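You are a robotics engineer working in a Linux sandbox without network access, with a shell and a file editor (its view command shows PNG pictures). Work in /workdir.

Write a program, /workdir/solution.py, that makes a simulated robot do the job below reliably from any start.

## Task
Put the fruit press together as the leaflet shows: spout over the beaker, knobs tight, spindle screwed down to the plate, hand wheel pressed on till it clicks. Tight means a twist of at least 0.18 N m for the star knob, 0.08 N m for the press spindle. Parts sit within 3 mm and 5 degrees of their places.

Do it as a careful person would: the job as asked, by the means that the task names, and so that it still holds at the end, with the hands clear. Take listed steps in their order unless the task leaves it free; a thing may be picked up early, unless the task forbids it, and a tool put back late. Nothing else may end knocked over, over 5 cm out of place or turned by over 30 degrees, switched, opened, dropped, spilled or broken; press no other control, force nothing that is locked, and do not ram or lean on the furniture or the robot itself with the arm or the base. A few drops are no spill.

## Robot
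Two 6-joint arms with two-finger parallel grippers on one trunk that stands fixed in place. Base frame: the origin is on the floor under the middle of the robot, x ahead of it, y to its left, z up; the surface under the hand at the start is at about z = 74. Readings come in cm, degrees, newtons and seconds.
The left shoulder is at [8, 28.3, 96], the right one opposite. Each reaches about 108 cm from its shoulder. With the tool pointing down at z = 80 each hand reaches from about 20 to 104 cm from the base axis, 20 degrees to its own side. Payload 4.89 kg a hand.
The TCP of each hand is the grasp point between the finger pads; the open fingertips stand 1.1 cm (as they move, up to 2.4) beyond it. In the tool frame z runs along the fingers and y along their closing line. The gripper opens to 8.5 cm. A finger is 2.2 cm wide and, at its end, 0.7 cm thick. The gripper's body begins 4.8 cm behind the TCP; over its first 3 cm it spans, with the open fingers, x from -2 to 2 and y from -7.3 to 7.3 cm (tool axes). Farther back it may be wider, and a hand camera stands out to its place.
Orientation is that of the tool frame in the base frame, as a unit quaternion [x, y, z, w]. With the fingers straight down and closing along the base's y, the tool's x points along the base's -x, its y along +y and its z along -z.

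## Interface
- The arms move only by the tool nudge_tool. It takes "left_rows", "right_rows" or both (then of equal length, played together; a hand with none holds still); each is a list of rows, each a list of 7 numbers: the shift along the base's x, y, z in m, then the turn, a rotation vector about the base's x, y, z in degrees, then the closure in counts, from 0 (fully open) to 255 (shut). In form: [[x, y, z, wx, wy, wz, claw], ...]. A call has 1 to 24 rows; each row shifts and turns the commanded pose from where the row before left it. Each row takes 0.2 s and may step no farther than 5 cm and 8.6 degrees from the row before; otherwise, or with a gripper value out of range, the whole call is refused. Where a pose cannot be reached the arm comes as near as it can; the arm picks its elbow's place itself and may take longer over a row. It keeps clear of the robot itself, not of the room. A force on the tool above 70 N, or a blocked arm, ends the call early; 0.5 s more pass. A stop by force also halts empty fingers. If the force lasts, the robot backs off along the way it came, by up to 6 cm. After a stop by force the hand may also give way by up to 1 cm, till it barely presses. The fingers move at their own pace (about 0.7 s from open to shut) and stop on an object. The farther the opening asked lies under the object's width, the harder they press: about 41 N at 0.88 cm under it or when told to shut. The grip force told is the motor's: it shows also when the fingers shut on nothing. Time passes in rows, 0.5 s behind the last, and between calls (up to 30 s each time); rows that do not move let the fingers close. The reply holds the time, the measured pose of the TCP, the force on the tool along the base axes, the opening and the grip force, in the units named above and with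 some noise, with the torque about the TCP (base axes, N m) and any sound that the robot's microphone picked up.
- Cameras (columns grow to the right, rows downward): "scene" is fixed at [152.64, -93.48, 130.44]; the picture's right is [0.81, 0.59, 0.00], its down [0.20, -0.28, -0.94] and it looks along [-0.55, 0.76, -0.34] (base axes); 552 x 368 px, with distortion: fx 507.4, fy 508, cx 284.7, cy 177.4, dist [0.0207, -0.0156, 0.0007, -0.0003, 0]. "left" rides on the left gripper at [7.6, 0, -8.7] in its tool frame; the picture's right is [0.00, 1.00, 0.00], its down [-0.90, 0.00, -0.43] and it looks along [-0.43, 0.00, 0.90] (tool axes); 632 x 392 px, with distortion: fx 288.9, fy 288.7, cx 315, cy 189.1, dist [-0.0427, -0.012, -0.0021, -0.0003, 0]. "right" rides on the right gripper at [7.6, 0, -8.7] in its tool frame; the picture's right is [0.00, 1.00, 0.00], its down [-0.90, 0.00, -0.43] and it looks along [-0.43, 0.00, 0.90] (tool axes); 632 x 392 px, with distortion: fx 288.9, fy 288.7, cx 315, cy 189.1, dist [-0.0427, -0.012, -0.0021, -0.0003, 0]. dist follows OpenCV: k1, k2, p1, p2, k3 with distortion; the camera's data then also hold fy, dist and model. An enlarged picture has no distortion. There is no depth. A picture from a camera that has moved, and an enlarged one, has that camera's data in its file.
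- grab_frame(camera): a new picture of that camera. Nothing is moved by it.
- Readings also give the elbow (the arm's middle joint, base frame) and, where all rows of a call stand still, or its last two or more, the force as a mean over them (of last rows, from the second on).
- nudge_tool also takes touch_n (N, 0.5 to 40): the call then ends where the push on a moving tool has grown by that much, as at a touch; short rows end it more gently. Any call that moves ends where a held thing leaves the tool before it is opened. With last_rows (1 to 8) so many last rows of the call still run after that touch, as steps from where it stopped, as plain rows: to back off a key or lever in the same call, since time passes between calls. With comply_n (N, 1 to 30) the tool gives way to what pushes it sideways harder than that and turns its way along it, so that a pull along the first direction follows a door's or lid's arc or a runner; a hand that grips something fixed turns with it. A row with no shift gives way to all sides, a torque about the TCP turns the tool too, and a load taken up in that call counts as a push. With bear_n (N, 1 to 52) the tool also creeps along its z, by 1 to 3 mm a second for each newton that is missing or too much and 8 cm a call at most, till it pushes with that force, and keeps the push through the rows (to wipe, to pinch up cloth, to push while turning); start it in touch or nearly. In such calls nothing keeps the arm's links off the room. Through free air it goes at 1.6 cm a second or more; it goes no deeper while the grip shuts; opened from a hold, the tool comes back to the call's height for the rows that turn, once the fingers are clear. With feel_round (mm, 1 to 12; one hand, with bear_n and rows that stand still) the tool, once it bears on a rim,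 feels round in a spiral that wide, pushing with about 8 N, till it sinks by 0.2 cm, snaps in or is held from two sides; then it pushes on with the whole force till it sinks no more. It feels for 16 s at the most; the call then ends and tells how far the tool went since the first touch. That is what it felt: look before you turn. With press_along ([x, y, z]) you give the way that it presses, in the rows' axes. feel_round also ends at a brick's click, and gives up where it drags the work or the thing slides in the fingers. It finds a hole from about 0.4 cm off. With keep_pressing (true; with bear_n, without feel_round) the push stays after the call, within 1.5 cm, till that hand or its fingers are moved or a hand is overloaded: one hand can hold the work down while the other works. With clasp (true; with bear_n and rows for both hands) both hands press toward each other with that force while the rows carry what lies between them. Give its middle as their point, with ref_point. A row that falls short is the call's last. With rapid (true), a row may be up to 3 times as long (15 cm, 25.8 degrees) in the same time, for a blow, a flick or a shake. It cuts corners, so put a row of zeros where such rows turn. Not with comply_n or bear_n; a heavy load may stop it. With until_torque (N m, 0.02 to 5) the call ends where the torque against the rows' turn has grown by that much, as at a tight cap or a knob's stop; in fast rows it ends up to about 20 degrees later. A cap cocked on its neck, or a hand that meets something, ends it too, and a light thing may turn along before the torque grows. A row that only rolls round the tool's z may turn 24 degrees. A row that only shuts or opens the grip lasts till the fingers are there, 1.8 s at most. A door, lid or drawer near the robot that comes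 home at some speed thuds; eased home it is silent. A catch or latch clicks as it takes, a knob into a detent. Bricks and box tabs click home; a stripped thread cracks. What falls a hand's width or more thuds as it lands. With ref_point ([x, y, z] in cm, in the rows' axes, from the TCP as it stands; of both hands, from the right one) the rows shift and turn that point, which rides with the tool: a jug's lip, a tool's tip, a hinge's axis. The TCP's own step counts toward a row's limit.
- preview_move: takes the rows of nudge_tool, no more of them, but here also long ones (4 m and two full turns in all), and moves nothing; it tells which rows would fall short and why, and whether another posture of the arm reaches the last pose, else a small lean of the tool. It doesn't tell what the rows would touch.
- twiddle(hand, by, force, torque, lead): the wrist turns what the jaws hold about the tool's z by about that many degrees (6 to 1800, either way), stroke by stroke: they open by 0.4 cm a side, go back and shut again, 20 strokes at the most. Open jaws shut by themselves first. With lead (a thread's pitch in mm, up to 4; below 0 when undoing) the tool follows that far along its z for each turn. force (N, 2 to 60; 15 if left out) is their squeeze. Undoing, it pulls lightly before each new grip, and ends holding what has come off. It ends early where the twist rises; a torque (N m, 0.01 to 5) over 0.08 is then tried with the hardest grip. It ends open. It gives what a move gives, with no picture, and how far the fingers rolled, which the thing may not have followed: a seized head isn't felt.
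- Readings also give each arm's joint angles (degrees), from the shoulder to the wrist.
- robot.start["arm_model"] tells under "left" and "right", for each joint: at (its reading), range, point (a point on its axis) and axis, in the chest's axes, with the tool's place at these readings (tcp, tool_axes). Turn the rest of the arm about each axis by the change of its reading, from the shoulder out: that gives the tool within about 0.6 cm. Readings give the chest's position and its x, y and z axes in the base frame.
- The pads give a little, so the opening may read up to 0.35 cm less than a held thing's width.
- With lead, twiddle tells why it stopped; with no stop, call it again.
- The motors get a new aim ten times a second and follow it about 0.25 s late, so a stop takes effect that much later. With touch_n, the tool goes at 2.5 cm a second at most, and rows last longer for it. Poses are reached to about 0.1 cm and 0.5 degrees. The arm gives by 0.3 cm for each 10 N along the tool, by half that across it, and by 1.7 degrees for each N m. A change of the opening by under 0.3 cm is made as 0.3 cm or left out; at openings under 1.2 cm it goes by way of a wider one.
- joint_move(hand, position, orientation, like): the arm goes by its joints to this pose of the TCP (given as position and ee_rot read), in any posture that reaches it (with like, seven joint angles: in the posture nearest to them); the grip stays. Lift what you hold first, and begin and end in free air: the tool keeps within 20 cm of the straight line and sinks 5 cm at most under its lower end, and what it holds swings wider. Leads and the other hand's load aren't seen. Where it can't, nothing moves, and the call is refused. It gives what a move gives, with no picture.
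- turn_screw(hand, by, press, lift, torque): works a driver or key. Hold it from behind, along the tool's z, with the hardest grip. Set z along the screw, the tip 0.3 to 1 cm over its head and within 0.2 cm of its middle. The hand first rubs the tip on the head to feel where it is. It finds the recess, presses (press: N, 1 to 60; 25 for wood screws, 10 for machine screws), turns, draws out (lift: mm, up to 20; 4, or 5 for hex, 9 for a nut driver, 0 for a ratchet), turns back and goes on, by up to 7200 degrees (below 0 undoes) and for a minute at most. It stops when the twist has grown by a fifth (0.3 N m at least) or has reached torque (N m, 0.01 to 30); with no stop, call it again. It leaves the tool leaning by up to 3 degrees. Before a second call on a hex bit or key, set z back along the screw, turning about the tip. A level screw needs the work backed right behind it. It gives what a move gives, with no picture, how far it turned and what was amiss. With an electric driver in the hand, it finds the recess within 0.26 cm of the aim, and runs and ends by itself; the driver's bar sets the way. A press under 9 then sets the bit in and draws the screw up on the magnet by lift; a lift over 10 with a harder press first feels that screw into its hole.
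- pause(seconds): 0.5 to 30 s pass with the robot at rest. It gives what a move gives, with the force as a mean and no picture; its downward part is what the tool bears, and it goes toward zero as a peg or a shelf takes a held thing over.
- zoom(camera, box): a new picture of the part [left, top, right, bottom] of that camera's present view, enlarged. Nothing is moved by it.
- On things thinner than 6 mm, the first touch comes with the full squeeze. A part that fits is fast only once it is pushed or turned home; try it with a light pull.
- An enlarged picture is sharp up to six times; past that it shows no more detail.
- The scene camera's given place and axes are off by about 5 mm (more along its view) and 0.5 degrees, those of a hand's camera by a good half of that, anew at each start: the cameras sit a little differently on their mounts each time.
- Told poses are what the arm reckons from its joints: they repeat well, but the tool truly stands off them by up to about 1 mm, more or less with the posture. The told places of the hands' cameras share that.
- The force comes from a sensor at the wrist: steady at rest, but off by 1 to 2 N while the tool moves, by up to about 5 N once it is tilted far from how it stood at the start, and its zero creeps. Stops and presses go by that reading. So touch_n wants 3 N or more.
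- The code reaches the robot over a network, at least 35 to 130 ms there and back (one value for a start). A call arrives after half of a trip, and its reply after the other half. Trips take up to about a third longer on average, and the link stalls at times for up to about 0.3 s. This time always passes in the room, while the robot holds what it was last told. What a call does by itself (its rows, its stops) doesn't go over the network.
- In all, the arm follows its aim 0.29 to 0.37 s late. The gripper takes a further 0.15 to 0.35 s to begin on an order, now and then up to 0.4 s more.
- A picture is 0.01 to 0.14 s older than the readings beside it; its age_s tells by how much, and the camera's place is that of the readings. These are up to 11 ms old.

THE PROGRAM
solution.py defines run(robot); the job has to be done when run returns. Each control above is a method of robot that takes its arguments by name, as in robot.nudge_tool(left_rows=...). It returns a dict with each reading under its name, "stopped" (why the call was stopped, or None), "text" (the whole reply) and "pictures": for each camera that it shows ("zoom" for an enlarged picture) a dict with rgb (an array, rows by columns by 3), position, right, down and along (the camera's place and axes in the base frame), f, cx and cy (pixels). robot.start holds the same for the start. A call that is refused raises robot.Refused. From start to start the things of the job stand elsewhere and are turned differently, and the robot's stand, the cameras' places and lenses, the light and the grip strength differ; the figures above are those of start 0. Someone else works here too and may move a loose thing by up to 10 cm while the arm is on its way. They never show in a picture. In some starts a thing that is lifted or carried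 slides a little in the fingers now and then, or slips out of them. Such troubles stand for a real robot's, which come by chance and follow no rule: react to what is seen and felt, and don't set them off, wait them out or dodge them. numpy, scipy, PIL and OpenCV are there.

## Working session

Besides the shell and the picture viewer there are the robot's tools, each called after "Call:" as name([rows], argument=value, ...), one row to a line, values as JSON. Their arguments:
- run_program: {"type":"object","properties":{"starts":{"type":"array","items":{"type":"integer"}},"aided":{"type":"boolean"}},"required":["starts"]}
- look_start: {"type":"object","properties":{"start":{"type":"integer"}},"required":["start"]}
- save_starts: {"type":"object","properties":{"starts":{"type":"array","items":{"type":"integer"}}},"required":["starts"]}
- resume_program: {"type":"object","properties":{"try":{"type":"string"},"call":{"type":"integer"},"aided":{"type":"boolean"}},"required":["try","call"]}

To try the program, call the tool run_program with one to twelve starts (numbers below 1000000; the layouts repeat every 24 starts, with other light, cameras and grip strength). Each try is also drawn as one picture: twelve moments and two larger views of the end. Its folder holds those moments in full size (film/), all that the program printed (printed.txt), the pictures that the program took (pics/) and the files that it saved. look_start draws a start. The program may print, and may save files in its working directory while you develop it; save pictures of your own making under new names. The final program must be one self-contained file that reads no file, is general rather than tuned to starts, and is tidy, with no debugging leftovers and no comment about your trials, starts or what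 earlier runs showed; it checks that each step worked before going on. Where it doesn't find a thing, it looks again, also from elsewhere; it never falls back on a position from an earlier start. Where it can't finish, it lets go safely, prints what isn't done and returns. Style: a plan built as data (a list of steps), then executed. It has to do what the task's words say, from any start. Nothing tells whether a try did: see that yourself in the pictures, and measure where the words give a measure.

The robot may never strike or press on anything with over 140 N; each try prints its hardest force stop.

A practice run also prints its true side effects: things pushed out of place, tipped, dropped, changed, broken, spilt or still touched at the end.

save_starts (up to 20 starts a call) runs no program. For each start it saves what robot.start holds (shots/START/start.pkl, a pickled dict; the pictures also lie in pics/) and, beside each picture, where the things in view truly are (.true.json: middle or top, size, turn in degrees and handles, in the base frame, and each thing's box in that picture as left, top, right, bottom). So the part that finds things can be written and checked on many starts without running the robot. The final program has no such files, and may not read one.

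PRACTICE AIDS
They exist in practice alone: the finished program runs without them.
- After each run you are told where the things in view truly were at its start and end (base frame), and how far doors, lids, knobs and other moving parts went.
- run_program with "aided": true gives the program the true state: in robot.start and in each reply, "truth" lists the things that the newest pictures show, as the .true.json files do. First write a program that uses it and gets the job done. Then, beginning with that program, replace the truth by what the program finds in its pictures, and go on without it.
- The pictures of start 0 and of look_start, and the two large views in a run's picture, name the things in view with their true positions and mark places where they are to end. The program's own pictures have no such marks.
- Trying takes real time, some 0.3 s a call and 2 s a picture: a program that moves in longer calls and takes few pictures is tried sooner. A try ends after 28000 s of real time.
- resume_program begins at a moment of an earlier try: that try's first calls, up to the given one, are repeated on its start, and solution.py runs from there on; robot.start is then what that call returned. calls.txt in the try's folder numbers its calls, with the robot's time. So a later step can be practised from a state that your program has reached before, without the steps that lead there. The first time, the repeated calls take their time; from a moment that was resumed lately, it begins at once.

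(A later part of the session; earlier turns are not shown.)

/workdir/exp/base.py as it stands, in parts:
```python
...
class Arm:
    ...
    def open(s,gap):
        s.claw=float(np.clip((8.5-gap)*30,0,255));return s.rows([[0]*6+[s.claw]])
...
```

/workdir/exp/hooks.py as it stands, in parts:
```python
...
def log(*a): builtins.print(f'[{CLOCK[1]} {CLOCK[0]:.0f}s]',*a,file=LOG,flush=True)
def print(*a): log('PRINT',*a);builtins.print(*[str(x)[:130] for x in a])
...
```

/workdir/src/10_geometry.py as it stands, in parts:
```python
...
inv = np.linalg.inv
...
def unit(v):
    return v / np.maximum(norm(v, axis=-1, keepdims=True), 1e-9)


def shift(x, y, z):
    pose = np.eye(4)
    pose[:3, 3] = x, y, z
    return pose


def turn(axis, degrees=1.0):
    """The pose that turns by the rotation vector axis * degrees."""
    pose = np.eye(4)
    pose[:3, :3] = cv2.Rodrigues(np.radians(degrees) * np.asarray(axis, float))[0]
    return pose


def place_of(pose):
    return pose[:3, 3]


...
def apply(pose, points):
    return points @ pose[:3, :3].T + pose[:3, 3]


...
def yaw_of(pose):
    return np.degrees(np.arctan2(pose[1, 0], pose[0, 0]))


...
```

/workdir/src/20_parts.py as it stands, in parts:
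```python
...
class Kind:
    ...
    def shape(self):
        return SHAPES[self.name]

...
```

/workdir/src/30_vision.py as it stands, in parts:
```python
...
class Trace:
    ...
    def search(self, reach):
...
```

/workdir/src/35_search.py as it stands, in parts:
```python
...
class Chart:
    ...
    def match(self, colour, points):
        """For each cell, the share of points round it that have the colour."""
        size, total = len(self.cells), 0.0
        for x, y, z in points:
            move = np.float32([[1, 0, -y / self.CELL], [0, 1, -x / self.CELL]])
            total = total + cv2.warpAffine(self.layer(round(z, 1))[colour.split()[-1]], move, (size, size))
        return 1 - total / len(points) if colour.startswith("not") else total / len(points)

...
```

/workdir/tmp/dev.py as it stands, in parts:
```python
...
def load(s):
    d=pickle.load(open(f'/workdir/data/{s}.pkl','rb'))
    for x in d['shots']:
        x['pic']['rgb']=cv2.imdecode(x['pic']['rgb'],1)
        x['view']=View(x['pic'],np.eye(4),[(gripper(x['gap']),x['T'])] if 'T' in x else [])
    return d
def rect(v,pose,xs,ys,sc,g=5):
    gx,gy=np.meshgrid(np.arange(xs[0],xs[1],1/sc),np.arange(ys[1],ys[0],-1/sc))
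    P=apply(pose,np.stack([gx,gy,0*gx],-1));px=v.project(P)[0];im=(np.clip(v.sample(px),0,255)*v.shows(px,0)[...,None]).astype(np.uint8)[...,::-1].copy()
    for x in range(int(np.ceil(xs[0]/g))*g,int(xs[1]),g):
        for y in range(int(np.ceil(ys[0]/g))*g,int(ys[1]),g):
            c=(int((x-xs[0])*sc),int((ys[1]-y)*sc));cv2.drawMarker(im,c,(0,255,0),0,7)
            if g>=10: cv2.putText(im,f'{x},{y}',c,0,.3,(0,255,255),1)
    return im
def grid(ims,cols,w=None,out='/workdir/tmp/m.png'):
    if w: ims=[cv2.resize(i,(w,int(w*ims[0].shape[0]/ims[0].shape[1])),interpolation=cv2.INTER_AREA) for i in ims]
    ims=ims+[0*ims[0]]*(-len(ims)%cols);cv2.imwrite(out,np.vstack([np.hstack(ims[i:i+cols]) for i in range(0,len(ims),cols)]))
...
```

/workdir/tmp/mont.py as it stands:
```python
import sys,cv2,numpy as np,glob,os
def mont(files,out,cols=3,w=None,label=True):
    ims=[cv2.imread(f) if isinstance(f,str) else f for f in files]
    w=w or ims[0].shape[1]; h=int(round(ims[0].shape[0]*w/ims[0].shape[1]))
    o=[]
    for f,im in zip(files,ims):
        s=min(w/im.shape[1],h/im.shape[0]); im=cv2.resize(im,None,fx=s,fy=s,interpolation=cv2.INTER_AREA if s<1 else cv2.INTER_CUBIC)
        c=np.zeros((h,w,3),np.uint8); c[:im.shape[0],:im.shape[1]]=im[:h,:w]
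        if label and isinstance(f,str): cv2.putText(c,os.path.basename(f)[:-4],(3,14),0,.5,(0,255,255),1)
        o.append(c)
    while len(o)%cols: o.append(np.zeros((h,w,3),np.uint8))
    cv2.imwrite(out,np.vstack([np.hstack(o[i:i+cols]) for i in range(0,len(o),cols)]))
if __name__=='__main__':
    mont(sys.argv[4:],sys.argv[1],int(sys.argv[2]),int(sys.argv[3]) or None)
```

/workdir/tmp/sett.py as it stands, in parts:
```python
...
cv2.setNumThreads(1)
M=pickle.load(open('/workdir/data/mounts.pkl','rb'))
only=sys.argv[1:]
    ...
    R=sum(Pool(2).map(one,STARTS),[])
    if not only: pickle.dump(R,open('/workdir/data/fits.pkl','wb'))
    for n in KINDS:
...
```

Call:
run_program(starts=[9,23,13,0], aided=true)

```text
start 9: the program ran to its end; ended at 691 s after 431 calls; force stops 0; side effects: none; picture: runs/015_start9/film.png
truly, at the start (base frame, cm): fruit press foot middle [59.2, -0.8, 82.2], turned -82.0 degrees; juice beaker middle [33.6, -26.4, 75.7], turned 2.0 degrees; juice pan middle [68.5, 22.9, 76.1], turned 113.0 degrees; press basket middle [50.5, 24.4, 78.3], turned -94.0 degrees; pressing plate middle [66.5, -20.5, 76.4], turned -90.0 degrees; cross beam middle [74.8, -26.0, 76.3], turned -90.0 degrees; star knob middle [57.3, -16.6, 75.8], turned 32.0 degrees; star knob middle [57.5, -33.2, 75.8], turned -90.0 degrees; press spindle middle [58.0, -26.0, 78.9], turned -90.0 degrees; hand wheel middle [66.5, -31.8, 76.2], turned -90.0 degrees; press beam board middle [62.0, -26.0, 75.6], turned -90.0 degrees; press basket board middle [62.4, 20.6, 74.4], turned -91.0 degrees; kitchen scale tare button middle [75.6, -69.5, 91.9], slid to -0.0 (shut 0.0, open 0.2); kitchen scale middle [67.0, -75.0, 90.9], turned 90.0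 degrees
truly, at the end (base frame, cm): fruit press foot middle [59.1, -0.8, 82.2], turned -82.0 degrees; juice beaker middle [52.6, -1.8, 76.9], turned -11.0 degrees; juice pan middle [60.9, -0.7, 79.6], turned -81.0 degrees; press basket middle [62.4, -0.4, 82.9], turned -17.0 degrees; pressing plate middle [62.4, -0.4, 85.6], turned -104.0 degrees; cross beam middle [62.4, -0.4, 88.7], turned -81.0 degrees; star knob middle [61.2, 8.1, 91.2], turned 158.0 degrees; star knob middle [63.7, -8.7, 91.2], turned -84.0 degrees; press spindle middle [62.4, -0.4, 92.4], turned -96.0 degrees; hand wheel middle [66.5, -31.8, 76.2], turned -90.0 degrees; press basket board middle [62.4, 20.6, 74.4], turned -91.0 degrees; fruit press leaflet middle [91.8, -1.4, 87.3], turned -93.0 degrees; press beam board middle [62.0, -26.0, 75.6], turned -90.0 degrees
truly, parts that move: kitchen scale tare button slides from 0 (shut) to 2 (open) mm: -0 at the start, -0 to -0 on the way, -0 at the end
fit the first knob: the first knob is not seen in the fingers as it should lie
fit the first knob: the first knob is not seen in the fingers as it should lie
fit the second knob: the second knob is not seen at its place
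The fruit press is put together.

start 23: the program ran to its end; ended at 523 s after 340 calls; force stops 0; side effects: none; picture: runs/015_start23/film.png
truly, at the start (base frame, cm): fruit press foot middle [73.0, 1.0, 82.2], turned 90.0 degrees; juice beaker middle [85.1, 37.8, 76.3], turned -59.0 degrees; juice pan middle [64.2, -25.3, 76.1], turned 94.0 degrees; press basket middle [86.3, -26.3, 78.3], turned -68.0 degrees; pressing plate middle [68.4, 18.4, 76.4], turned 92.0 degrees; cross beam middle [58.1, 33.2, 76.0], turned 79.0 degrees; star knob middle [83.7, 19.8, 75.8], turned 50.0 degrees; star knob middle [91.8, 26.3, 75.0], turned 27.0 degrees; press spindle middle [77.0, 26.0, 78.9], turned 90.0 degrees; hand wheel middle [68.5, 31.8, 76.2], turned 90.0 degrees; press basket board middle [72.6, -19.0, 74.4], turned 89.0 degrees; press beam board middle [73.0, 26.0, 75.6], turned 90.0 degrees; kitchen scale tare button middle [59.4, 69.5, 91.9], slid to -0.0 (shut 0.0, open 0.2); fruit press leaflet middle [44.0, 1.0, 87.3], turned 90.0 degrees; kitchen scale middle [68.0, 75.0, 90.9], turned -90.0 degrees; tub of oat flakes middle [39.0, 73.0, 96.0], turned -90.0 degrees
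truly, at the end (base frame, cm): fruit press foot middle [72.9, 1.0, 82.2], turned 90.0 degrees; juice beaker middle [79.7, 1.3, 76.9], turned 135.0 degrees; juice pan middle [71.3, 1.0, 79.6], turned 92.0 degrees; press basket middle [69.7, 1.1, 82.9], turned -22.0 degrees; pressing plate middle [69.6, 1.0, 85.6], turned 109.0 degrees; cross beam middle [69.6, 1.0, 88.7], turned -90.0 degrees; star knob middle [69.6, 9.5, 91.2], turned 45.0 degrees; star knob middle [69.7, -7.5, 91.2], turned 31.0 degrees; press spindle middle [69.6, 1.0, 92.4], turned 91.0 degrees; hand wheel middle [68.5, 31.8, 76.2], turned 90.0 degrees; fruit press leaflet middle [44.0, 1.0, 87.3], turned 90.0 degrees; press basket board middle [72.6, -19.0, 74.4], turned 89.0 degrees; press beam board middle [73.0, 26.0, 75.6], turned 90.0 degrees
truly, parts that move: kitchen scale tare button slides from 0 (shut) to 2 (open) mm: -0 at the start, -0 to -0 on the way, -0 at the end
fit the first knob: the first knob is not seen in the fingers as it should lie
The fruit press is put together.

start 13: the program ran to its end; ended at 646 s after 376 calls; force stops 0; side effects: press knob0 is still touched; picture: runs/015_start13/film.png
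truly, at the start (base frame, cm): fruit press foot middle [73.5, 0.5, 82.2], turned 92.0 degrees; juice beaker middle [100.4, 28.2, 75.7], turned 70.0 degrees; juice pan middle [66.8, -19.7, 76.1], turned -91.0 degrees; press basket middle [81.9, -20.9, 78.3], turned 89.0 degrees; pressing plate middle [68.5, 20.5, 76.4], turned 90.0 degrees; cross beam middle [60.2, 26.0, 76.3], turned 90.0 degrees; star knob middle [77.5, 18.8, 75.8], turned 90.0 degrees; star knob middle [84.0, 36.4, 75.8], turned 136.0 degrees; press spindle middle [83.1, 19.5, 76.0], turned 45.0 degrees; hand wheel middle [69.3, 36.8, 76.2], turned -159.0 degrees; press basket board middle [72.5, -20.7, 74.4], turned 89.0 degrees; press beam board middle [73.0, 26.0, 75.6], turned 90.0 degrees; fruit press leaflet middle [44.4, -3.6, 87.3], turned 93.0 degrees; kitchen scale tare button middle [59.4, 69.5, 91.9], slid to -0.0 (shut 0.0, open 0.2); kitchen scale middle [68.0, 75.0, 90.9], turned -90.0 degrees
truly, at the end (base frame, cm): fruit press foot middle [73.5, 0.5, 82.2], turned 92.0 degrees; juice beaker middle [80.2, 0.9, 76.9], turned 80.0 degrees; juice pan middle [71.9, 0.5, 79.6], turned 95.0 degrees; press basket middle [70.2, 0.3, 82.9], turned 137.0 degrees; pressing plate middle [70.3, 0.5, 85.6], turned 97.0 degrees; cross beam middle [70.3, 0.4, 88.7], turned 93.0 degrees; star knob middle [70.6, -8.0, 94.2], turned 123.0 degrees; star knob middle [69.9, 8.9, 91.2], turned 133.0 degrees; press spindle middle [83.3, 19.3, 76.0], turned -6.0 degrees; hand wheel middle [69.3, 36.8, 76.2], turned -159.0 degrees; press basket board middle [72.6, -20.7, 74.4], turned 89.0 degrees; fruit press leaflet middle [44.4, -3.6, 87.3], turned 93.0 degrees; press beam board middle [73.0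, 26.0, 75.6], turned 90.0 degrees; kitchen scale tare button middle [59.4, 69.5, 91.9], slid to -0.0 (shut 0.0, open 0.2)
truly, parts that move: kitchen scale tare button slides from 0 (shut) to 2 (open) mm: -0 at the start, -0 to -0 on the way, -0 at the end
fit the second knob: the second knob is not seen in the fingers as it should lie
fit the second knob: the second knob is not seen in the fingers as it should lie
fit the second knob: the second knob is not seen in the fingers as it should lie
fit the second knob: the second knob is not seen in the fingers as it should lie
fit the second knob: the second knob is not seen in the fingers as it should lie
Not done: fit the second knob; fit the spindle

start 0: the program ran to its end; ended at 560 s after 267 calls; force stops 0; side effects: none; picture: runs/015_start0/film.png
truly, at the start (base frame, cm): fruit press foot middle [75.3, 1.4, 82.2], turned -86.0 degrees; juice beaker middle [92.7, 38.8, 76.1], turned -41.0 degrees; juice pan middle [70.3, -28.2, 76.1], turned -6.0 degrees; press basket middle [90.6, -24.9, 78.3], turned -40.0 degrees; pressing plate middle [73.5, 20.5, 76.4], turned 90.0 degrees; cross beam middle [65.2, 26.0, 76.3], turned 90.0 degrees; star knob middle [87.9, 27.8, 75.8], turned 26.0 degrees; star knob middle [99.5, 29.9, 75.0], turned -134.0 degrees; press spindle middle [82.0, 26.0, 78.9], turned 90.0 degrees; hand wheel middle [76.5, 36.1, 76.2], turned -58.0 degrees; fruit press leaflet middle [50.5, 2.9, 87.3], turned 90.0 degrees; kitchen scale tare button middle [64.4, 69.5, 91.9], slid to -0.0 (shut 0.0, open 0.2); press beam board middle [78.0, 26.0, 75.6], turned 90.0 degrees; press basket board middle [78.0, -20.5, 74.4], turned 90.0 degrees; tub of oat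 flakes middle [44.0, 73.0, 96.0], turned -90.0 degrees; green tea towel middle [41.9, 57.9, 65.0], its own corners [[29.3, 57.3, 48.8], [53.4, 56.9, 48.0], [54.1, 59.1, 55.2], [30.4, 58.4, 54.5]], 5% lying open
truly, at the end (base frame, cm): fruit press foot middle [75.3, 1.4, 82.2], turned -86.0 degrees; juice beaker middle [68.7, 1.0, 76.9], turned 69.0 degrees; juice pan middle [76.9, 1.8, 79.6], turned -91.0 degrees; press basket middle [90.6, -24.9, 78.3], turned -40.0 degrees; pressing plate middle [73.5, 20.5, 76.4], turned 90.0 degrees; cross beam middle [65.2, 26.0, 76.3], turned 90.0 degrees; star knob middle [87.9, 27.8, 75.8], turned 26.0 degrees; star knob middle [99.5, 29.9, 75.0], turned -134.0 degrees; press spindle middle [82.0, 26.0, 78.9], turned 90.0 degrees; hand wheel middle [76.5, 36.1, 76.2], turned -58.0 degrees; fruit press leaflet middle [50.5, 2.9, 87.3], turned 90.0 degrees; press basket board middle [78.0, -20.5, 74.4], turned 90.0 degrees; press beam board middle [78.0, 26.0, 75.6], turned 90.0 degrees
truly, parts that move: kitchen scale tare button slides from 0 (shut) to 2 (open) mm: -0 at the start, -0 to -0 on the way, -0 at the end
fit the pan: the pan sits 0.07 cm and 20 degrees off its place
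fit the pan: the left hand met something
fit the pan: the fingers missed the pan
fit the pan: the left hand has no free way
fit the pan: the left hand has no free way
Not done: fit the pan; fit the basket; fit the plate; fit the beam; fit the first knob; fit the second knob; fit the spindle
```

```bash
cd /workdir/runs; grep -h "=====\|END" 015_start23/log.txt; awk '/===== fit the beaker/{f=1} f' 015_start0/log.txt | grep -v "fit foot 1" | cut -c1-215 | head -64
```

```text
[3 1s] ===== find the parts real 2 cpu 0
[118 211s] ===== fit the beaker real 295 cpu 75
[144 250s] ===== fit the pan real 340 cpu 79
[170 290s] ===== fit the basket real 393 cpu 83
[194 325s] ===== fit the plate real 446 cpu 88
[220 364s] ===== fit the beam real 497 cpu 92
[245 398s] ===== fit the first knob real 554 cpu 96
[293 467s] ===== fit the second knob real 662 cpu 105
[317 495s] ===== fit the spindle real 701 cpu 109
[340 523s] END real 744 cpu 112
[118 220s] ===== fit the beaker real 296 cpu 74
[118 220s] fetch beaker 
[118 220s] pick beaker cost 1.6 side 1 pitch 15 w 5.0 gc 0.0
[120 224s]   . l 12  [92.23 38.78 82.6 ] g 6.43 0 F [0.9 1.3 0.5] M [-0.2   0.13  0.01] q 49.1 -113.3
[121 224s]   fit beaker 1 sc 0.83 moved [-0.04 -0.    0.01] [-0.02  0.   -0.02] ERR [-0.11  0.12  0.04] truetilt 12
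[122 227s]   . l 5 {'touch_n': 4} [92.57 38.94 77.86] g 6.43 0 F [ 0.1  0.4 -0.7] M [-0.06  0.    0.01] q 49.7 -113.4
[123 229s]   . l 1  [92.57 38.96 77.86] g 5.0 40 F [ 0.   0.7 -0.1] M [-0.11 -0.01  0.01] q 49.7 -113.1
[124 230s]   . l 4  [92.55 38.97 81.77] g 5.0 41 F [-0.5  0.9 -0.6] M [-0.13 -0.08 -0.04] q 48.4 -113.1
[124 230s] carry 
[126 236s]   . l 24  [69.5   0.88 86.96] g 5.0 40 F [ 0.6  0.9 -0.3] M [-0.12  0.09  0.02] q 56.3 23.5
[127 237s]   . l 2  [69.09  1.08 83.55] g 5.0 40 F [-0.6  0.2 -0.7] M [-0.03 -0.05  0.  ] q 59.7 23.4
[128 238s]   . l 1  [69.08  1.08 83.57] g 5.0 40 F [-0.1  0.6 -0.7] M [-0.07  0.01  0.01] q 59.7 23.4
[130 238s]   fit foot 2 sc 0.54 moved [-0.04  0.04  0.01] [0.   0.   0.23] ERR [0.09 0.14 0.02] truetilt 0 dyaw -0.2
[130 238s]   fit beaker 2 sc 0.62 moved [0.01 0.04 0.07] [ 0.09 -0.17 -0.01] ERR [0.   0.1  0.15] truetilt 0
[130 238s]   fit beaker 2 sc 0.54 moved [-0.18 -0.    0.04] [ 0.02  2.84 -0.01] ERR [0.1  0.07 0.06] truetilt 0
[130 238s]   fit beaker 2 sc 0.62 moved [-0.29  0.01  0.1 ] [-0.2   3.63 -0.  ] ERR [0.01 0.09 0.14] truetilt 0
[130 238s]   fit beaker 2 sc 0.51 moved [-0.09 -0.04  0.05] [-0.41  2.8  -0.02] ERR [0.2  0.05 0.1 ] truetilt 0
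[131 241s]   . l 1  [68.94  1.1  83.56] g 5.0 41 F [-0.1  0.4 -0.8] M [-0.05  0.02  0.01] q 60.1 23.4
[132 243s]   . l 5 {'touch_n': 6} [68.97  1.06 79.48] g 5.0 40 F [ 0.   0.2 -0.9] M [-0.03  0.05 -0.01] q 61.8 23.5
[132 243s] lower 
[133 244s]   . l 1  [68.97  1.06 79.49] g 5.0 41 F [ 0.3 -0.1 -1. ] M [ 0.03  0.08 -0.02] q 61.8 23.5
[135 244s]   fit foot 2 sc 0.52 moved [0.02 0.02 0.01] [0.  0.  0.1] ERR [0.11 0.15 0.01] truetilt 0 dyaw -0.1
[135 244s]   fit beaker 2 sc 0.62 moved [ 0.01  0.02 -0.03] [-0.01 -0.16 -0.02] ERR [-0.01  0.1   0.13] truetilt 0
[135 244s]   fit beaker 2 sc 0.64 moved [-0.07  0.01  0.09] [-0.1  -0.65 -0.02] ERR [0.04 0.1  0.01] truetilt 0
[135 244s]   fit beaker 2 sc 0.62 moved [-0.22 -0.01 -0.07] [-0.37  2.77 -0.04] ERR [0.05 0.09 0.06] truetilt 0
[135 244s]   fit beaker 2 sc 0.53 moved [-0.02  0.01  0.13] [ 0.11 -0.72  0.01] ERR [0.09 0.09 0.04] truetilt 0
[136 246s]   . l 1 {'touch_n': 6} [69.07  1.11 79.58] g 5.0 40 F [-0.1  0.3 -1.9] M [-0.03  0.06 -0.02] q 61.6 23.4
[137 248s]   . l 9 {'touch_n': 4} [68.94  1.05 78.59] g 5.0 41 F [-0.2  0.8 -0.1] M [-0.1   0.06  0.02] q 62.6 23.3 stopped in row 8 (left hand): the force on the tool changed by as much as was asked; the commanded 
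[137 248s] let_go
[138 250s]   . l 1  [68.94  1.05 78.59] g 6.49 0 F [-0.2  0.8 -1.1] M [-0.09  0.02  0.01] q 62.6 23.3
[139 251s]   . l 4  [70.22  1.12 83.48] g 6.49 0 F [-0.5  0.5 -1.5] M [-0.06 -0.01 -0.03] q 57.6 23.0
[139 251s] check  
[140 252s]   . l 1  [70.23  1.12 83.46] g 6.49 0 F [-0.2  0.7 -1.3] M [-0.11  0.02 -0.02] q 57.5 23.0
[142 252s]   fit foot 2 sc 0.53 moved [ 0.   -0.01  0.01] [0.   0.   0.05] ERR [0.11 0.13 0.01] truetilt 0 dyaw -0.1
[142 252s]   fit beaker 2 sc 0.69 moved [0.01 0.07 0.01] [0.03 0.06 0.24] ERR [0.04 0.14 0.01] truetilt 0
[142 252s]   fit beaker 2 sc 0.69 moved [0.01 0.06 0.01] [0.03 0.06 0.26] ERR [0.04 0.14 0.01] truetilt 0
[142 252s]   fit beaker 2 sc 0.70 moved [0.01 0.06 0.01] [0.04 0.06 0.25] ERR [0.04 0.13 0.01] truetilt 0
[142 252s]   fit beaker 2 sc 0.71 moved [0.  0.1 0.1] [ 1.36  0.48 -5.84] ERR [0.05 0.13 0.1 ] truetilt 0
[142 252s]   fit beaker 2 sc 0.72 moved [0.01 0.09 0.11] [ 1.2   0.48 -5.95] ERR [0.05 0.12 0.1 ] truetilt 0
[142 252s]   fit beaker 2 sc 0.72 moved [0.01 0.08 0.11] [ 1.24  0.48 -5.13] ERR [0.05 0.12 0.11] truetilt 0
[143 255s] ===== fit the pan real 339 cpu 77
[143 255s] fetch pan 
[143 255s] pick pan cost 1.1 side -1 pitch 0 w 0.45 gc 0.0
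[145 260s]   . l 22  [ 76.13  35.52 114.06] g 8.53 0 F [ 0.9  1.4 -1.2] M [-0.25  0.12 -0.14] q 69.0 -139.1
[147 265s]   . r 13  [ 72.5  -32.74  83.43] g 1.87 0 F [0.7 0.4 0.4] M [-0.06  0.1  -0.01] q 91.2 -19.7
[148 265s]   fit pan 1 sc 0.73 moved [-0.11  0.04  0.02] [ 0.2  -0.03 -0.25] ERR [0.09 0.14 0.04] truetilt 0 dyaw -1.1
[149 268s]   . r 6 {'touch_n': 4} [ 72.51 -32.71  78.34] g 1.87 0 F [0.7 0.7 0. ] M [-0.12  0.11  0.  ] q 93.1 -19.8
[150 270s]   . r 1  [ 72.51 -32.71  78.35] g 0.48 38 F [-0.1  1.2  0.5] M [-0.16  0.05  0.04] q 93.1 -19.8
[151 271s]   . r 4  [ 72.54 -32.73  82.36] g 0.48 39 F [ 1.1  0.1 -2.1] M [-0.16  0.13 -0.03] q 91.7 -19.8
[151 271s] carry 
[153 276s]   . r 18  [72.9  -1.11 95.92] g 0.44 39 F [ 0.7  1.  -1.6] M [-0.2   0.22  0.  ] q 58.1 84.6
[154 277s]   . r 1  [72.92 -1.1  95.93] g 0.44 38 F [ 1.  1. -2.] M [-0.21  0.28  0.  ] q 58.2 84.6
[156 277s]   fit foot 2 sc 0.58 moved [-0.07 -0.   -0.01] [ 0.   -0.   -0.01] ERR [ 0.05  0.13 -0.01] truetilt 0 dyaw -0.1
[156 277s]   fit pan 2 sc 0.61 moved [ 0.09 -0.01 -0.08] [-0.19  0.06  0.63] ERR [ 0.04  0.08 -0.05] truetilt 1 dyaw 6.5
[156 277s]   fit pan 2 sc 0.61 moved [-0.04  0.16  0.09] [-0.01  0.56  0.27] ERR [ 0.01  0.08 -0.06] truetilt 1 dyaw 6.2
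[156 277s]   fit pan 2 sc 0.58 moved [-0.06  0.25 -0.02] [2.6  1.66 0.28] ERR [0.04 0.06 0.02] truetilt 1 dyaw 6.2
[156 277s]   fit pan 2 sc 0.60 moved [ 0.12 -0.14  0.08] [-3.5  -1.27  0.27] ERR [ 0.01  0.09 -0.07] truetilt 1 dyaw 6.2
[157 280s]   . r 1  [72.75 -1.08 95.96] g 0.44 38 F [ 0.6  0.9 -1.9] M [-0.19  0.23 -0.01] q 59.0 85.3
[158 285s]   . r 13 {'touch_n': 6} [72.77 -1.12 83.33] g 0.44 38 F [ 1.   0.6 -1.1] M [-0.16  0.28  0.  ] q 67.2 85.1
[158 285s] lower 
[159 286s]   . r 1  [72.77 -1.12 83.36] g 0.44 39 F [ 1.5  0.4 -1.3] M [-0.14  0.35 -0.01] q 67.2 85.1
[161 286s]   fit foot 2 sc 0.64 moved [-0.01  0.01 -0.01] [-0.  -0.   0.1] ERR [ 0.04  0.13 -0.01] truetilt 0 dyaw 0.0
[161 286s]   fit pan 2 sc 0.63 moved [ 0.01  0.03 -0.04] [ 0.27 -0.13  0.12] ERR [ 0.02  0.04 -0.1 ] truetilt 1 dyaw 6.2
[161 286s]   fit pan 2 sc 0.63 moved [ 0.01  0.03 -0.04] [ 0.27 -0.13  0.12] ERR [ 0.02  0.04 -0.1 ] truetilt 1 dyaw 6.2
```

```bash
cd /workdir; cat > tmp/lg.py <<'E'
import sys,re
# lg.py run from to [n=no nudges]
L=[l.rstrip() for l in open(f'/workdir/runs/{sys.argv[1]}/log.txt')];a,b=int(sys.argv[2]),int(sys.argv[3]);out=[];best={}
for l in L:
    m=re.match(r'\[(\d+) (\d+)s\]\s*(.*)',l)
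    if not m: out.append(l);continue
    c,t=int(m[1]),re.sub(r' +',' ',m[3]).replace('[ ','[').replace(' ]',']').replace('truetilt','tt').replace('the force on the tool changed by as much as was asked','TOUCH')
    t=re.sub(r'; the commanded.*','',t)
    if not a<=c<=b or t.startswith('fit foot 1') or (t[0]=='.' and len(sys.argv)>4 and 'stopped' not in t): continue
    if t.startswith('fit '):
        k=(c,t.split()[1]);s=float(re.search(r'sc ([\d.]+)',t)[1])
        if k[1]=='foot' and s>.45 and len(sys.argv)>4: continue
        t=re.sub(r'moved \[.*?\] \[.*?\] ','',t) if len(sys.argv)>4 else t
        if k in best:
            if s>best[k][0]: out[best[k][1]]=f'{c} {t}';best[k]=(s,best[k][1])
            continue
        best[k]=(s,len(out))
    out.append(f'{c} {t}')
print('\n'.join(o[:260] for o in out))
E
python tmp/lg.py 015_start0 161 270 n; python tmp/lg.py 015_start13 245 330 n; ls runs/015_start13/o*knob*
```

```text
161 fit pan 2 sc 0.63 ERR [0.02 0.04 -0.1] tt 1 dyaw 6.2
163 . r 9 {'touch_n': 4} [72.78 -1.07 82.01] g 0.44 38 F [0.7 0.1 -0.7] M [-0.06 0.17 -0.02] q 67.7 85.8 stopped in row 9 (right hand): TOUCH
163 let_go
165 check
168 fit pan 2 sc 0.66 ERR [0.11 0.56 0.02] tt 0 dyaw -13.3
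168 PRINT fit the pan: the pan sits 0.07 cm and 20 degrees off its place
168 recover
168 fetch pan
168 pick pan cost 1.1 side 1 pitch 0 w 0.45 gc 0.0
173 fit pan 1 sc 0.78 ERR [0.01 0.51 0.01] tt 0 dyaw -13.1
174 . l 5 {'touch_n': 4} [72.25 0.93 82.34] g 1.9 0 F [-0.3 0.4 0.7] M [-0.03 -0.03 -0.03] q 68.7 -61.2 stopped in row 5 (left hand): TOUCH
174 PRINT fit the pan: the left hand met something
174 recover
176 fetch pan
176 pick pan cost 1.2 side 1 pitch 0 w 0.45 gc 0.0
179 fit pan 1 sc 0.75 ERR [0.06 0.46 0.01] tt 0 dyaw -12.4
180 . l 6 {'touch_n': 4} [73.66 5.71 81.94] g 1.9 0 F [-0.3 0.4 -0.4] M [-0.06 -0.04 0.] q 71.7 68.9 stopped in row 6 (left hand): TOUCH
181 let_go
183 PRINT fit the pan: the fingers missed the pan
183 recover
185 fetch pan
185 take_stock
206 fit foot 8 sc 0.45 ERR [0.14 0.13 -0.04] tt 0 dyaw 0.4
206 fit wide board 8 sc 0.76 ERR [0.04 0.2 -0.02] tt 0
206 fit narrow board 8 sc 0.69 ERR [0.33 0. -0.] tt 0
206 fit basket 8 sc 0.71 ERR [0.29 0.08 0.06] tt 0
206 fit plate 8 sc 0.91 ERR [-0.02 0.15 -0.02] tt 0
206 fit beam 8 sc 0.81 ERR [0.02 0.13 0.03] tt 0 dyaw 0.2
206 fit wheel 8 sc 0.82 ERR [-0.04 0.16 -0.1] tt 0
206 fit spindle 8 sc 0.58 ERR [-0.11 0.18 -0.12] tt 0
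206 fit knob 8 sc 0.97 ERR [0.01 0.21 -0.06] tt 0
206 inspect pan
214 settle pan sc 0.44 [78.7 2.35 76.93] y-92.3 t18.0 ERR [0.29 0.17 -1.27] tt 0 dyaw -1.3
214 settle pan sc 0.32 [76.52 2.47 74.43] y-86.3 t5.4 ERR [-1.85 0.59 -3.67] tt 0 dyaw 4.7
214 settle pan sc 0.36 [79.46 3.9 75.54] y-171.7 t10.5 ERR [2.1 3.55 -2.63] tt 0 dyaw -80.7
214 settle pan sc 0.38 [77.38 2.26 75.84] y-89.8 t10.7 ERR [-1.03 0.2 -2.33] tt 0 dyaw 1.2
214 inspect pan
220 settle pan sc 0.42 [79.25 0.95 76.37] y-173.9 t19.7 ERR [1.97 1.03 -2.39] tt 0 dyaw -82.9
220 settle pan sc 0.42 [78.45 1.67 75.37] y-88.1 t5.5 ERR [-0.17 -0.2 -3.04] tt 0 dyaw 2.9
220 settle pan sc 0.37 [78.7 2.18 76.2] y-172.3 t13.9 ERR [1.71 2.22 -2.4] tt 0 dyaw -81.3
220 inspect pan
226 settle pan sc 0.18 [68.29 43.09 76.17] y61.6 t18.5 ERR [-7.1 40.2 -2.47] tt 0 dyaw -27.4
226 settle pan sc 0.17 [73.09 44.09 74.45] y8.4 t4.8 ERR [-3.51 40.81 -3.7] tt 0 dyaw -80.6
226 settle pan sc 0.16 [67.07 40.16 75.44] y76.9 t18.6 ERR [-8.05 38.3 -3.06] tt 0 dyaw -12.1
226 PRINT fit the pan: the left hand has no free way
226 recover
226 fetch pan
226 take_stock
247 fit foot 8 sc 0.45 ERR [0.14 0.13 -0.01] tt 0 dyaw 0.4
247 fit wide board 8 sc 0.75 ERR [0.05 0.21 -0.01] tt 0
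247 fit narrow board 8 sc 0.69 ERR [0.33 -0.03 0.01] tt 0
247 fit basket 8 sc 0.70 ERR [0.28 0.08 0.08] tt 0
247 fit plate 8 sc 0.90 ERR [0. 0.16 -0.01] tt 0
247 fit beam 8 sc 0.82 ERR [0.05 0.13 0.04] tt 0 dyaw -0.1
247 fit wheel 8 sc 0.81 ERR [-0.01 0.16 -0.07] tt 0
247 fit spindle 8 sc 0.61 ERR [-0.08 0.18 -0.12] tt 0
247 fit knob 8 sc 0.96 ERR [0.03 0.22 -0.04] tt 0
247 inspect pan
255 settle pan sc 0.48 [78.39 2.38 77.01] y-91.7 t16.4 ERR [-0.02 0.22 -1.18] tt 0 dyaw -0.7
255 settle pan sc 0.36 [79.48 3.84 75.57] y-71.8 t10.4 ERR [0.87 1.43 -2.99] tt 0 dyaw 19.2
255 settle pan sc 0.36 [78.59 1.17 76.26] y3.6 t15.2 ERR [1.54 -2.4 -2.24] tt 0 dyaw -85.4
255 inspect pan
261 settle pan sc 0.19 [70.1 41.44 75.1] y62.4 t13.3 ERR [-5.49 39.23 -2.92] tt 0 dyaw -26.6
261 settle pan sc 0.19 [66.75 43.44 76.16] y39.9 t19.2 ERR [-9.54 40.18 -2.07] tt 0 dyaw -49.1
261 settle pan sc 0.18 [74.47 44.34 75.46] y-0.9 t17.5 ERR [-2.83 40.88 -2.93] tt 0 dyaw -89.9
261 inspect pan
267 settle pan sc 0.43 [78.82 1.82 76.03] y-85.4 t11.1 ERR [0.32 -0.36 -2.27] tt 0 dyaw 5.6
267 settle pan sc 0.36 [80.53 1.23 75.33] y-165.1 t10.5 ERR [3.14 1.18 -3.23] tt 0 dyaw -74.1
267 settle pan sc 0.39 [78.43 3.03 76.59] y-90.2 t17.3 ERR [0.05 0.81 -1.59] tt 0 dyaw 0.8
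267 PRINT fit the pan: the left hand has no free way
267 PRINT Not done: fit the pan; fit the basket; fit the plate; fit the beam; fit the first knob; fit the second knob; fit the spindle
267 END real 771 cpu 225
245 fit beam 2 sc 0.69 ERR [-0.02 -0.01 0.09] tt 0 dyaw -0.4
246 ===== fit the first knob real 573 cpu 95
246 fetch first knob
246 pick first knob cost 0.2 side 1 pitch 0 w 3.5 gc 0.0
249 fit knob 1 sc 0.90 ERR [-0.05 -0.14 -0.01] tt 0
252 carry
257 fit knob 2 sc 0.41 ERR [-0.04 0.07 0.06] tt 0
259 lower
262 fit knob 2 sc 0.45 ERR [-0.06 0.11 -0.01] tt 3
264 . l 9 {'touch_n': 4} [69.66 8.67 93.26] g 3.36 49 F [-0.5 -0.5 1.] M [0.08 0. 0.01] q 80.4 19.8 stopped in row 7 (left hand): TOUCH
264 let_go
266 check
269 fit knob 2 sc 0.76 ERR [-0.02 -0.01 -0.01] tt 0
270 ===== fit the second knob real 619 cpu 99
270 fetch second knob
270 pick second knob cost 0.4 side 1 pitch 0 w 3.5 gc 0.0
273 fit knob 1 sc 0.92 ERR [-0.04 -0.12 0.01] tt 0
276 carry
281 fit knob 2 sc 0.31 ERR [-0.05 -0.16 -0.04] tt 0
281 PRINT fit the second knob: the second knob is not seen in the fingers as it should lie
281 recover
282 put_down
282 carry
285 . l 17 {'touch_n': 4} [60.27 -8.07 76.81] g 3.36 49 F [0.1 -0.4 -0.1] M [0.04 0. 0.] q 79.6 77.4 stopped in row 16 (left hand): TOUCH
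285 let_go
287 inspect second knob
296 settle knob sc 0.79 [60.29 -7.81 74.] y0.6 t0.0 ERR [-0.01 0.19 0.05] tt 0
296 fetch second knob
296 pick second knob cost 0.5 side -1 pitch 0 w 3.5 gc 0.0
299 fit knob 1 sc 0.79 ERR [-0.03 0.17 0.05] tt 0
302 carry
307 fit knob 2 sc 0.29 ERR [-0.23 -0.08 -0.03] tt 1
307 PRINT fit the second knob: the second knob is not seen in the fingers as it should lie
307 recover
308 put_down
308 carry
311 . r 17 {'touch_n': 4} [74.23 -17.97 77.68] g 3.47 48 F [-0.1 1.1 1.3] M [-0.15 0.01 -0.01] q 82.5 -6.2 stopped in row 16 (right hand): TOUCH
311 let_go
313 inspect second knob
319 settle knob sc 0.78 [74.07 -17.76 74.78] y44.8 t0.0 ERR [-0.03 0.14 0.03] tt 0
319 fetch second knob
319 pick second knob cost 0.1 side -1 pitch 0 w 3.5 gc 0.0
322 fit knob 1 sc 0.85 ERR [-0.01 0.11 0.03] tt 0
325 carry
330 fit knob 2 sc 0.29 ERR [-0.24 -0.08 0.18] tt 1
330 PRINT fit the second knob: the second knob is not seen in the fingers as it should lie
330 recover
runs/015_start13/o0106_settle_knob.jpg
runs/015_start13/o0112_settle_knob.jpg
runs/015_start13/o0249_knob.jpg
runs/015_start13/o0257_knob.jpg
runs/015_start13/o0262_knob.jpg
runs/015_start13/o0269_knob.jpg
runs/015_start13/o0273_knob.jpg
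runs/015_start13/o0281_knob.jpg
runs/015_start13/o0296_settle_knob.jpg
runs/015_start13/o0299_knob.jpg
runs/015_start13/o0307_knob.jpg
runs/015_start13/o0319_settle_knob.jpg
runs/015_start13/o0322_knob.jpg
runs/015_start13/o0330_knob.jpg
runs/015_start13/o0342_settle_knob.jpg
runs/015_start13/o0345_knob.jpg
runs/015_start13/o0353_knob.jpg
runs/015_start13/o0365_settle_knob.jpg
runs/015_start13/o0368_knob.jpg
runs/015_start13/o0376_knob.jpg
```

```bash
cd /workdir; cat > tmp/ovs.py <<'E'
import sys,glob,cv2,numpy as np
# ovs.py run:call[,call] ...
ims=[]
for a in sys.argv[1:]:
    r,cs=a.split(':')
    for c in cs.split(','):
        f=[f for f in sorted(glob.glob(f'/workdir/runs/{r}/o{int(c):04d}_*.jpg'),key=lambda f:'foot' in f)][0]
        im=cv2.imread(f);o=np.zeros((392,1030,3),np.uint8);o[:,:im.shape[1]]=im[:,:1030];cv2.putText(o,f'{r}:{c}',(3,14),0,.5,(0,255,255));ims.append(o)
cols=1 if len(ims)<3 else 2
ims+=[0*ims[0]]*(-len(ims)%cols)
cv2.imwrite('/workdir/tmp/m.png',np.vstack([np.hstack(ims[i:i+cols]) for i in range(0,len(ims),cols)]))
E
python tmp/ovs.py 015_start0:161,168 015_start13:262,281,307,330
```

```text
(no output)
```

View /workdir/tmp/m.png

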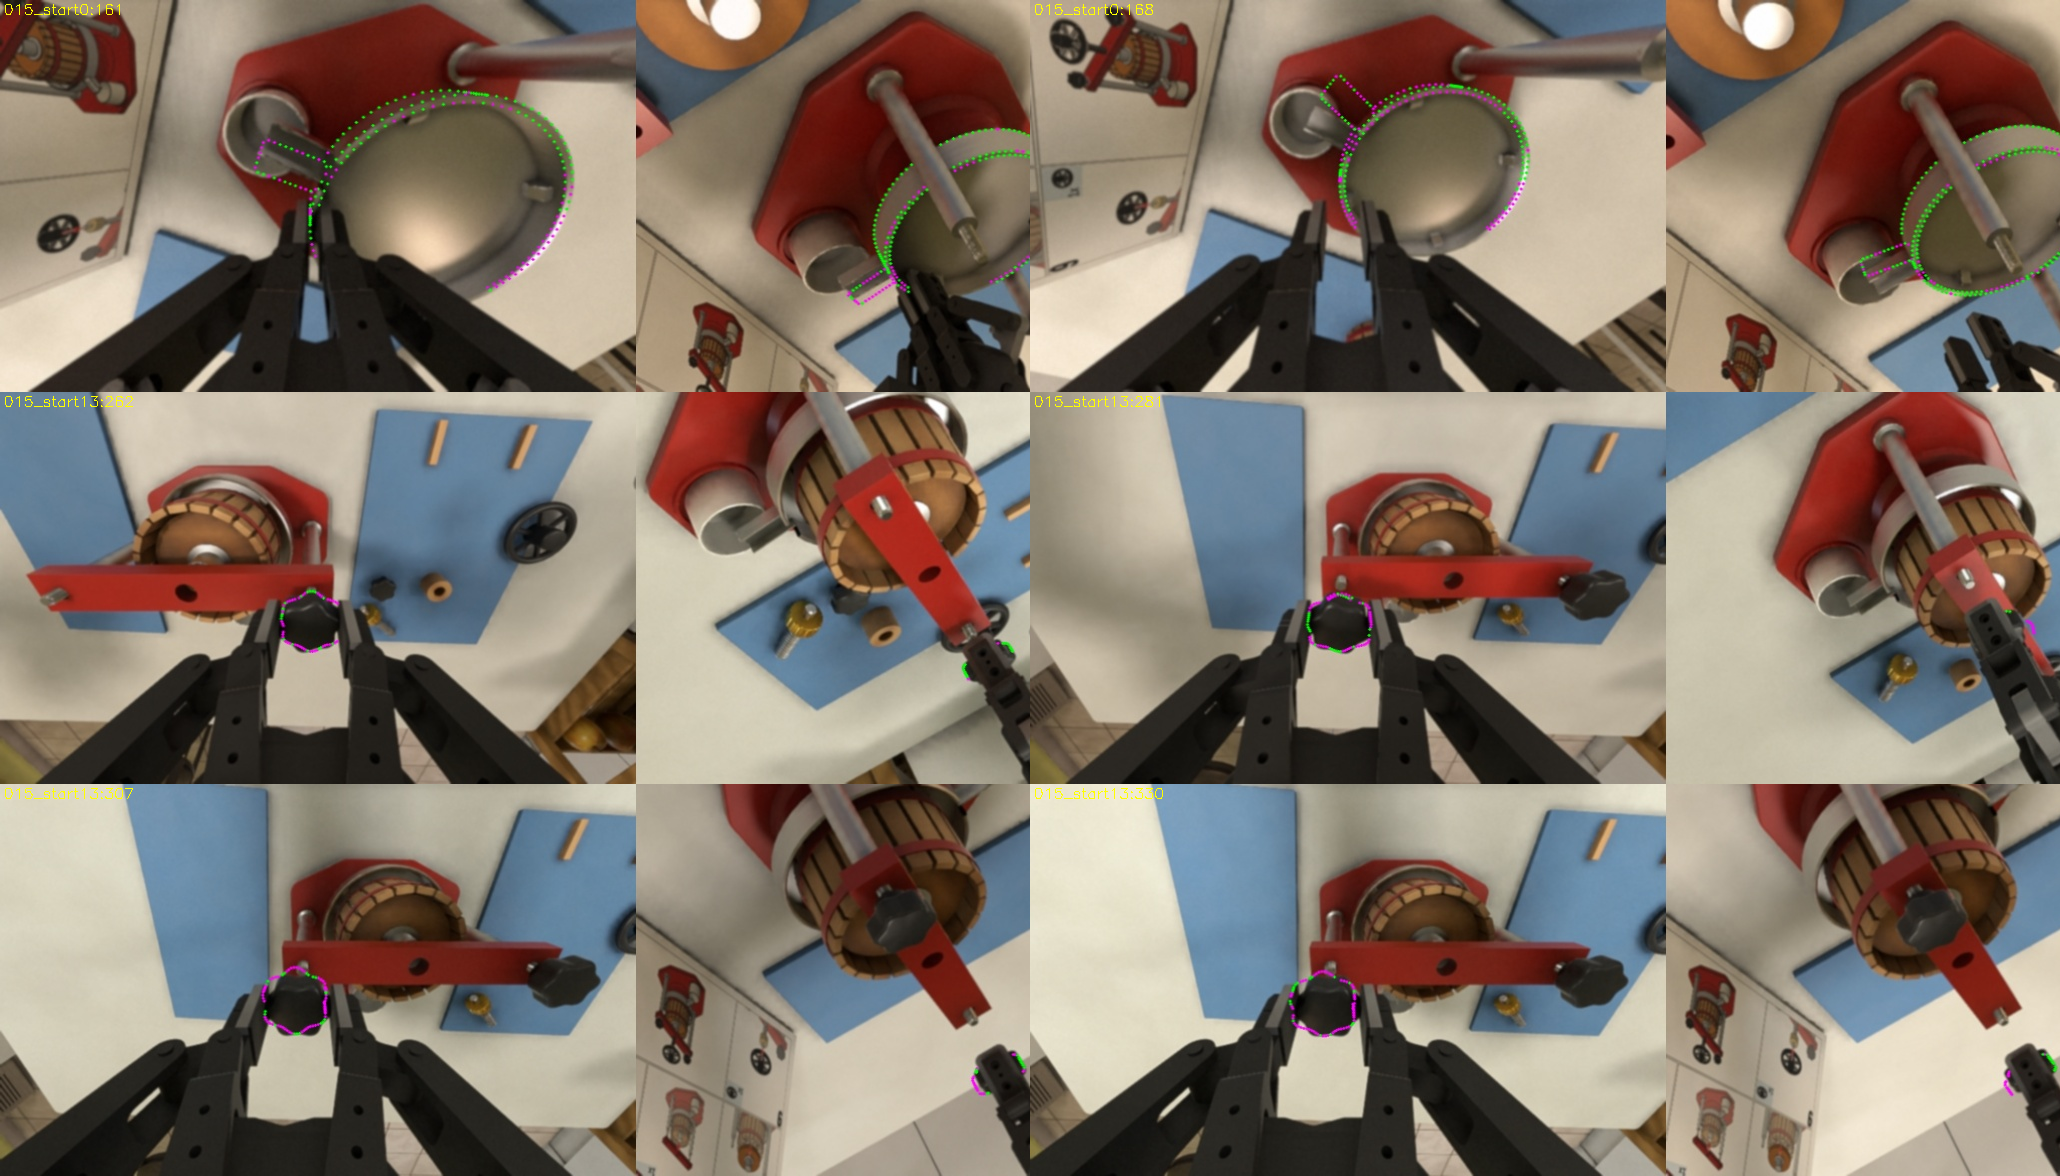

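```bash
cd /workdir/tmp; python - <<'E'
from dev import *
M=pickle.load(open('/workdir/data/mounts.pkl','rb'));R=pickle.load(open('/workdir/data/fits.pkl','rb'))
ims=[];G={z:[] for z in np.arange(.6,2.5,.1).round(1)}
for r in R:
    if r['n']!='pan': continue
    s=r['s'];d=load(s);P=r['pose']@turn(Z,r['truth']['yaw']-yaw_of(r['pose'])) if r['truth']['tilt']==0 else r['pose']
    for i in r['idx']:
        x=d['shots'][i];v=x['view'];v.pose=v.told@M[s,x['cam']][0]
        im=rect(v,P@shift(0,0,1.8),(-6,3),(-11,-2.5),36,1);e=unit(apply(inv(P),place_of(v.pose))-[0,-8,1.8]);cv2.putText(im,str((e[:2]/e[2]).round(2)),(3,14),0,.5,(0,255,255));ims.append(im)
grid(ims[:18],6)
E
```

```text
(no output)
```

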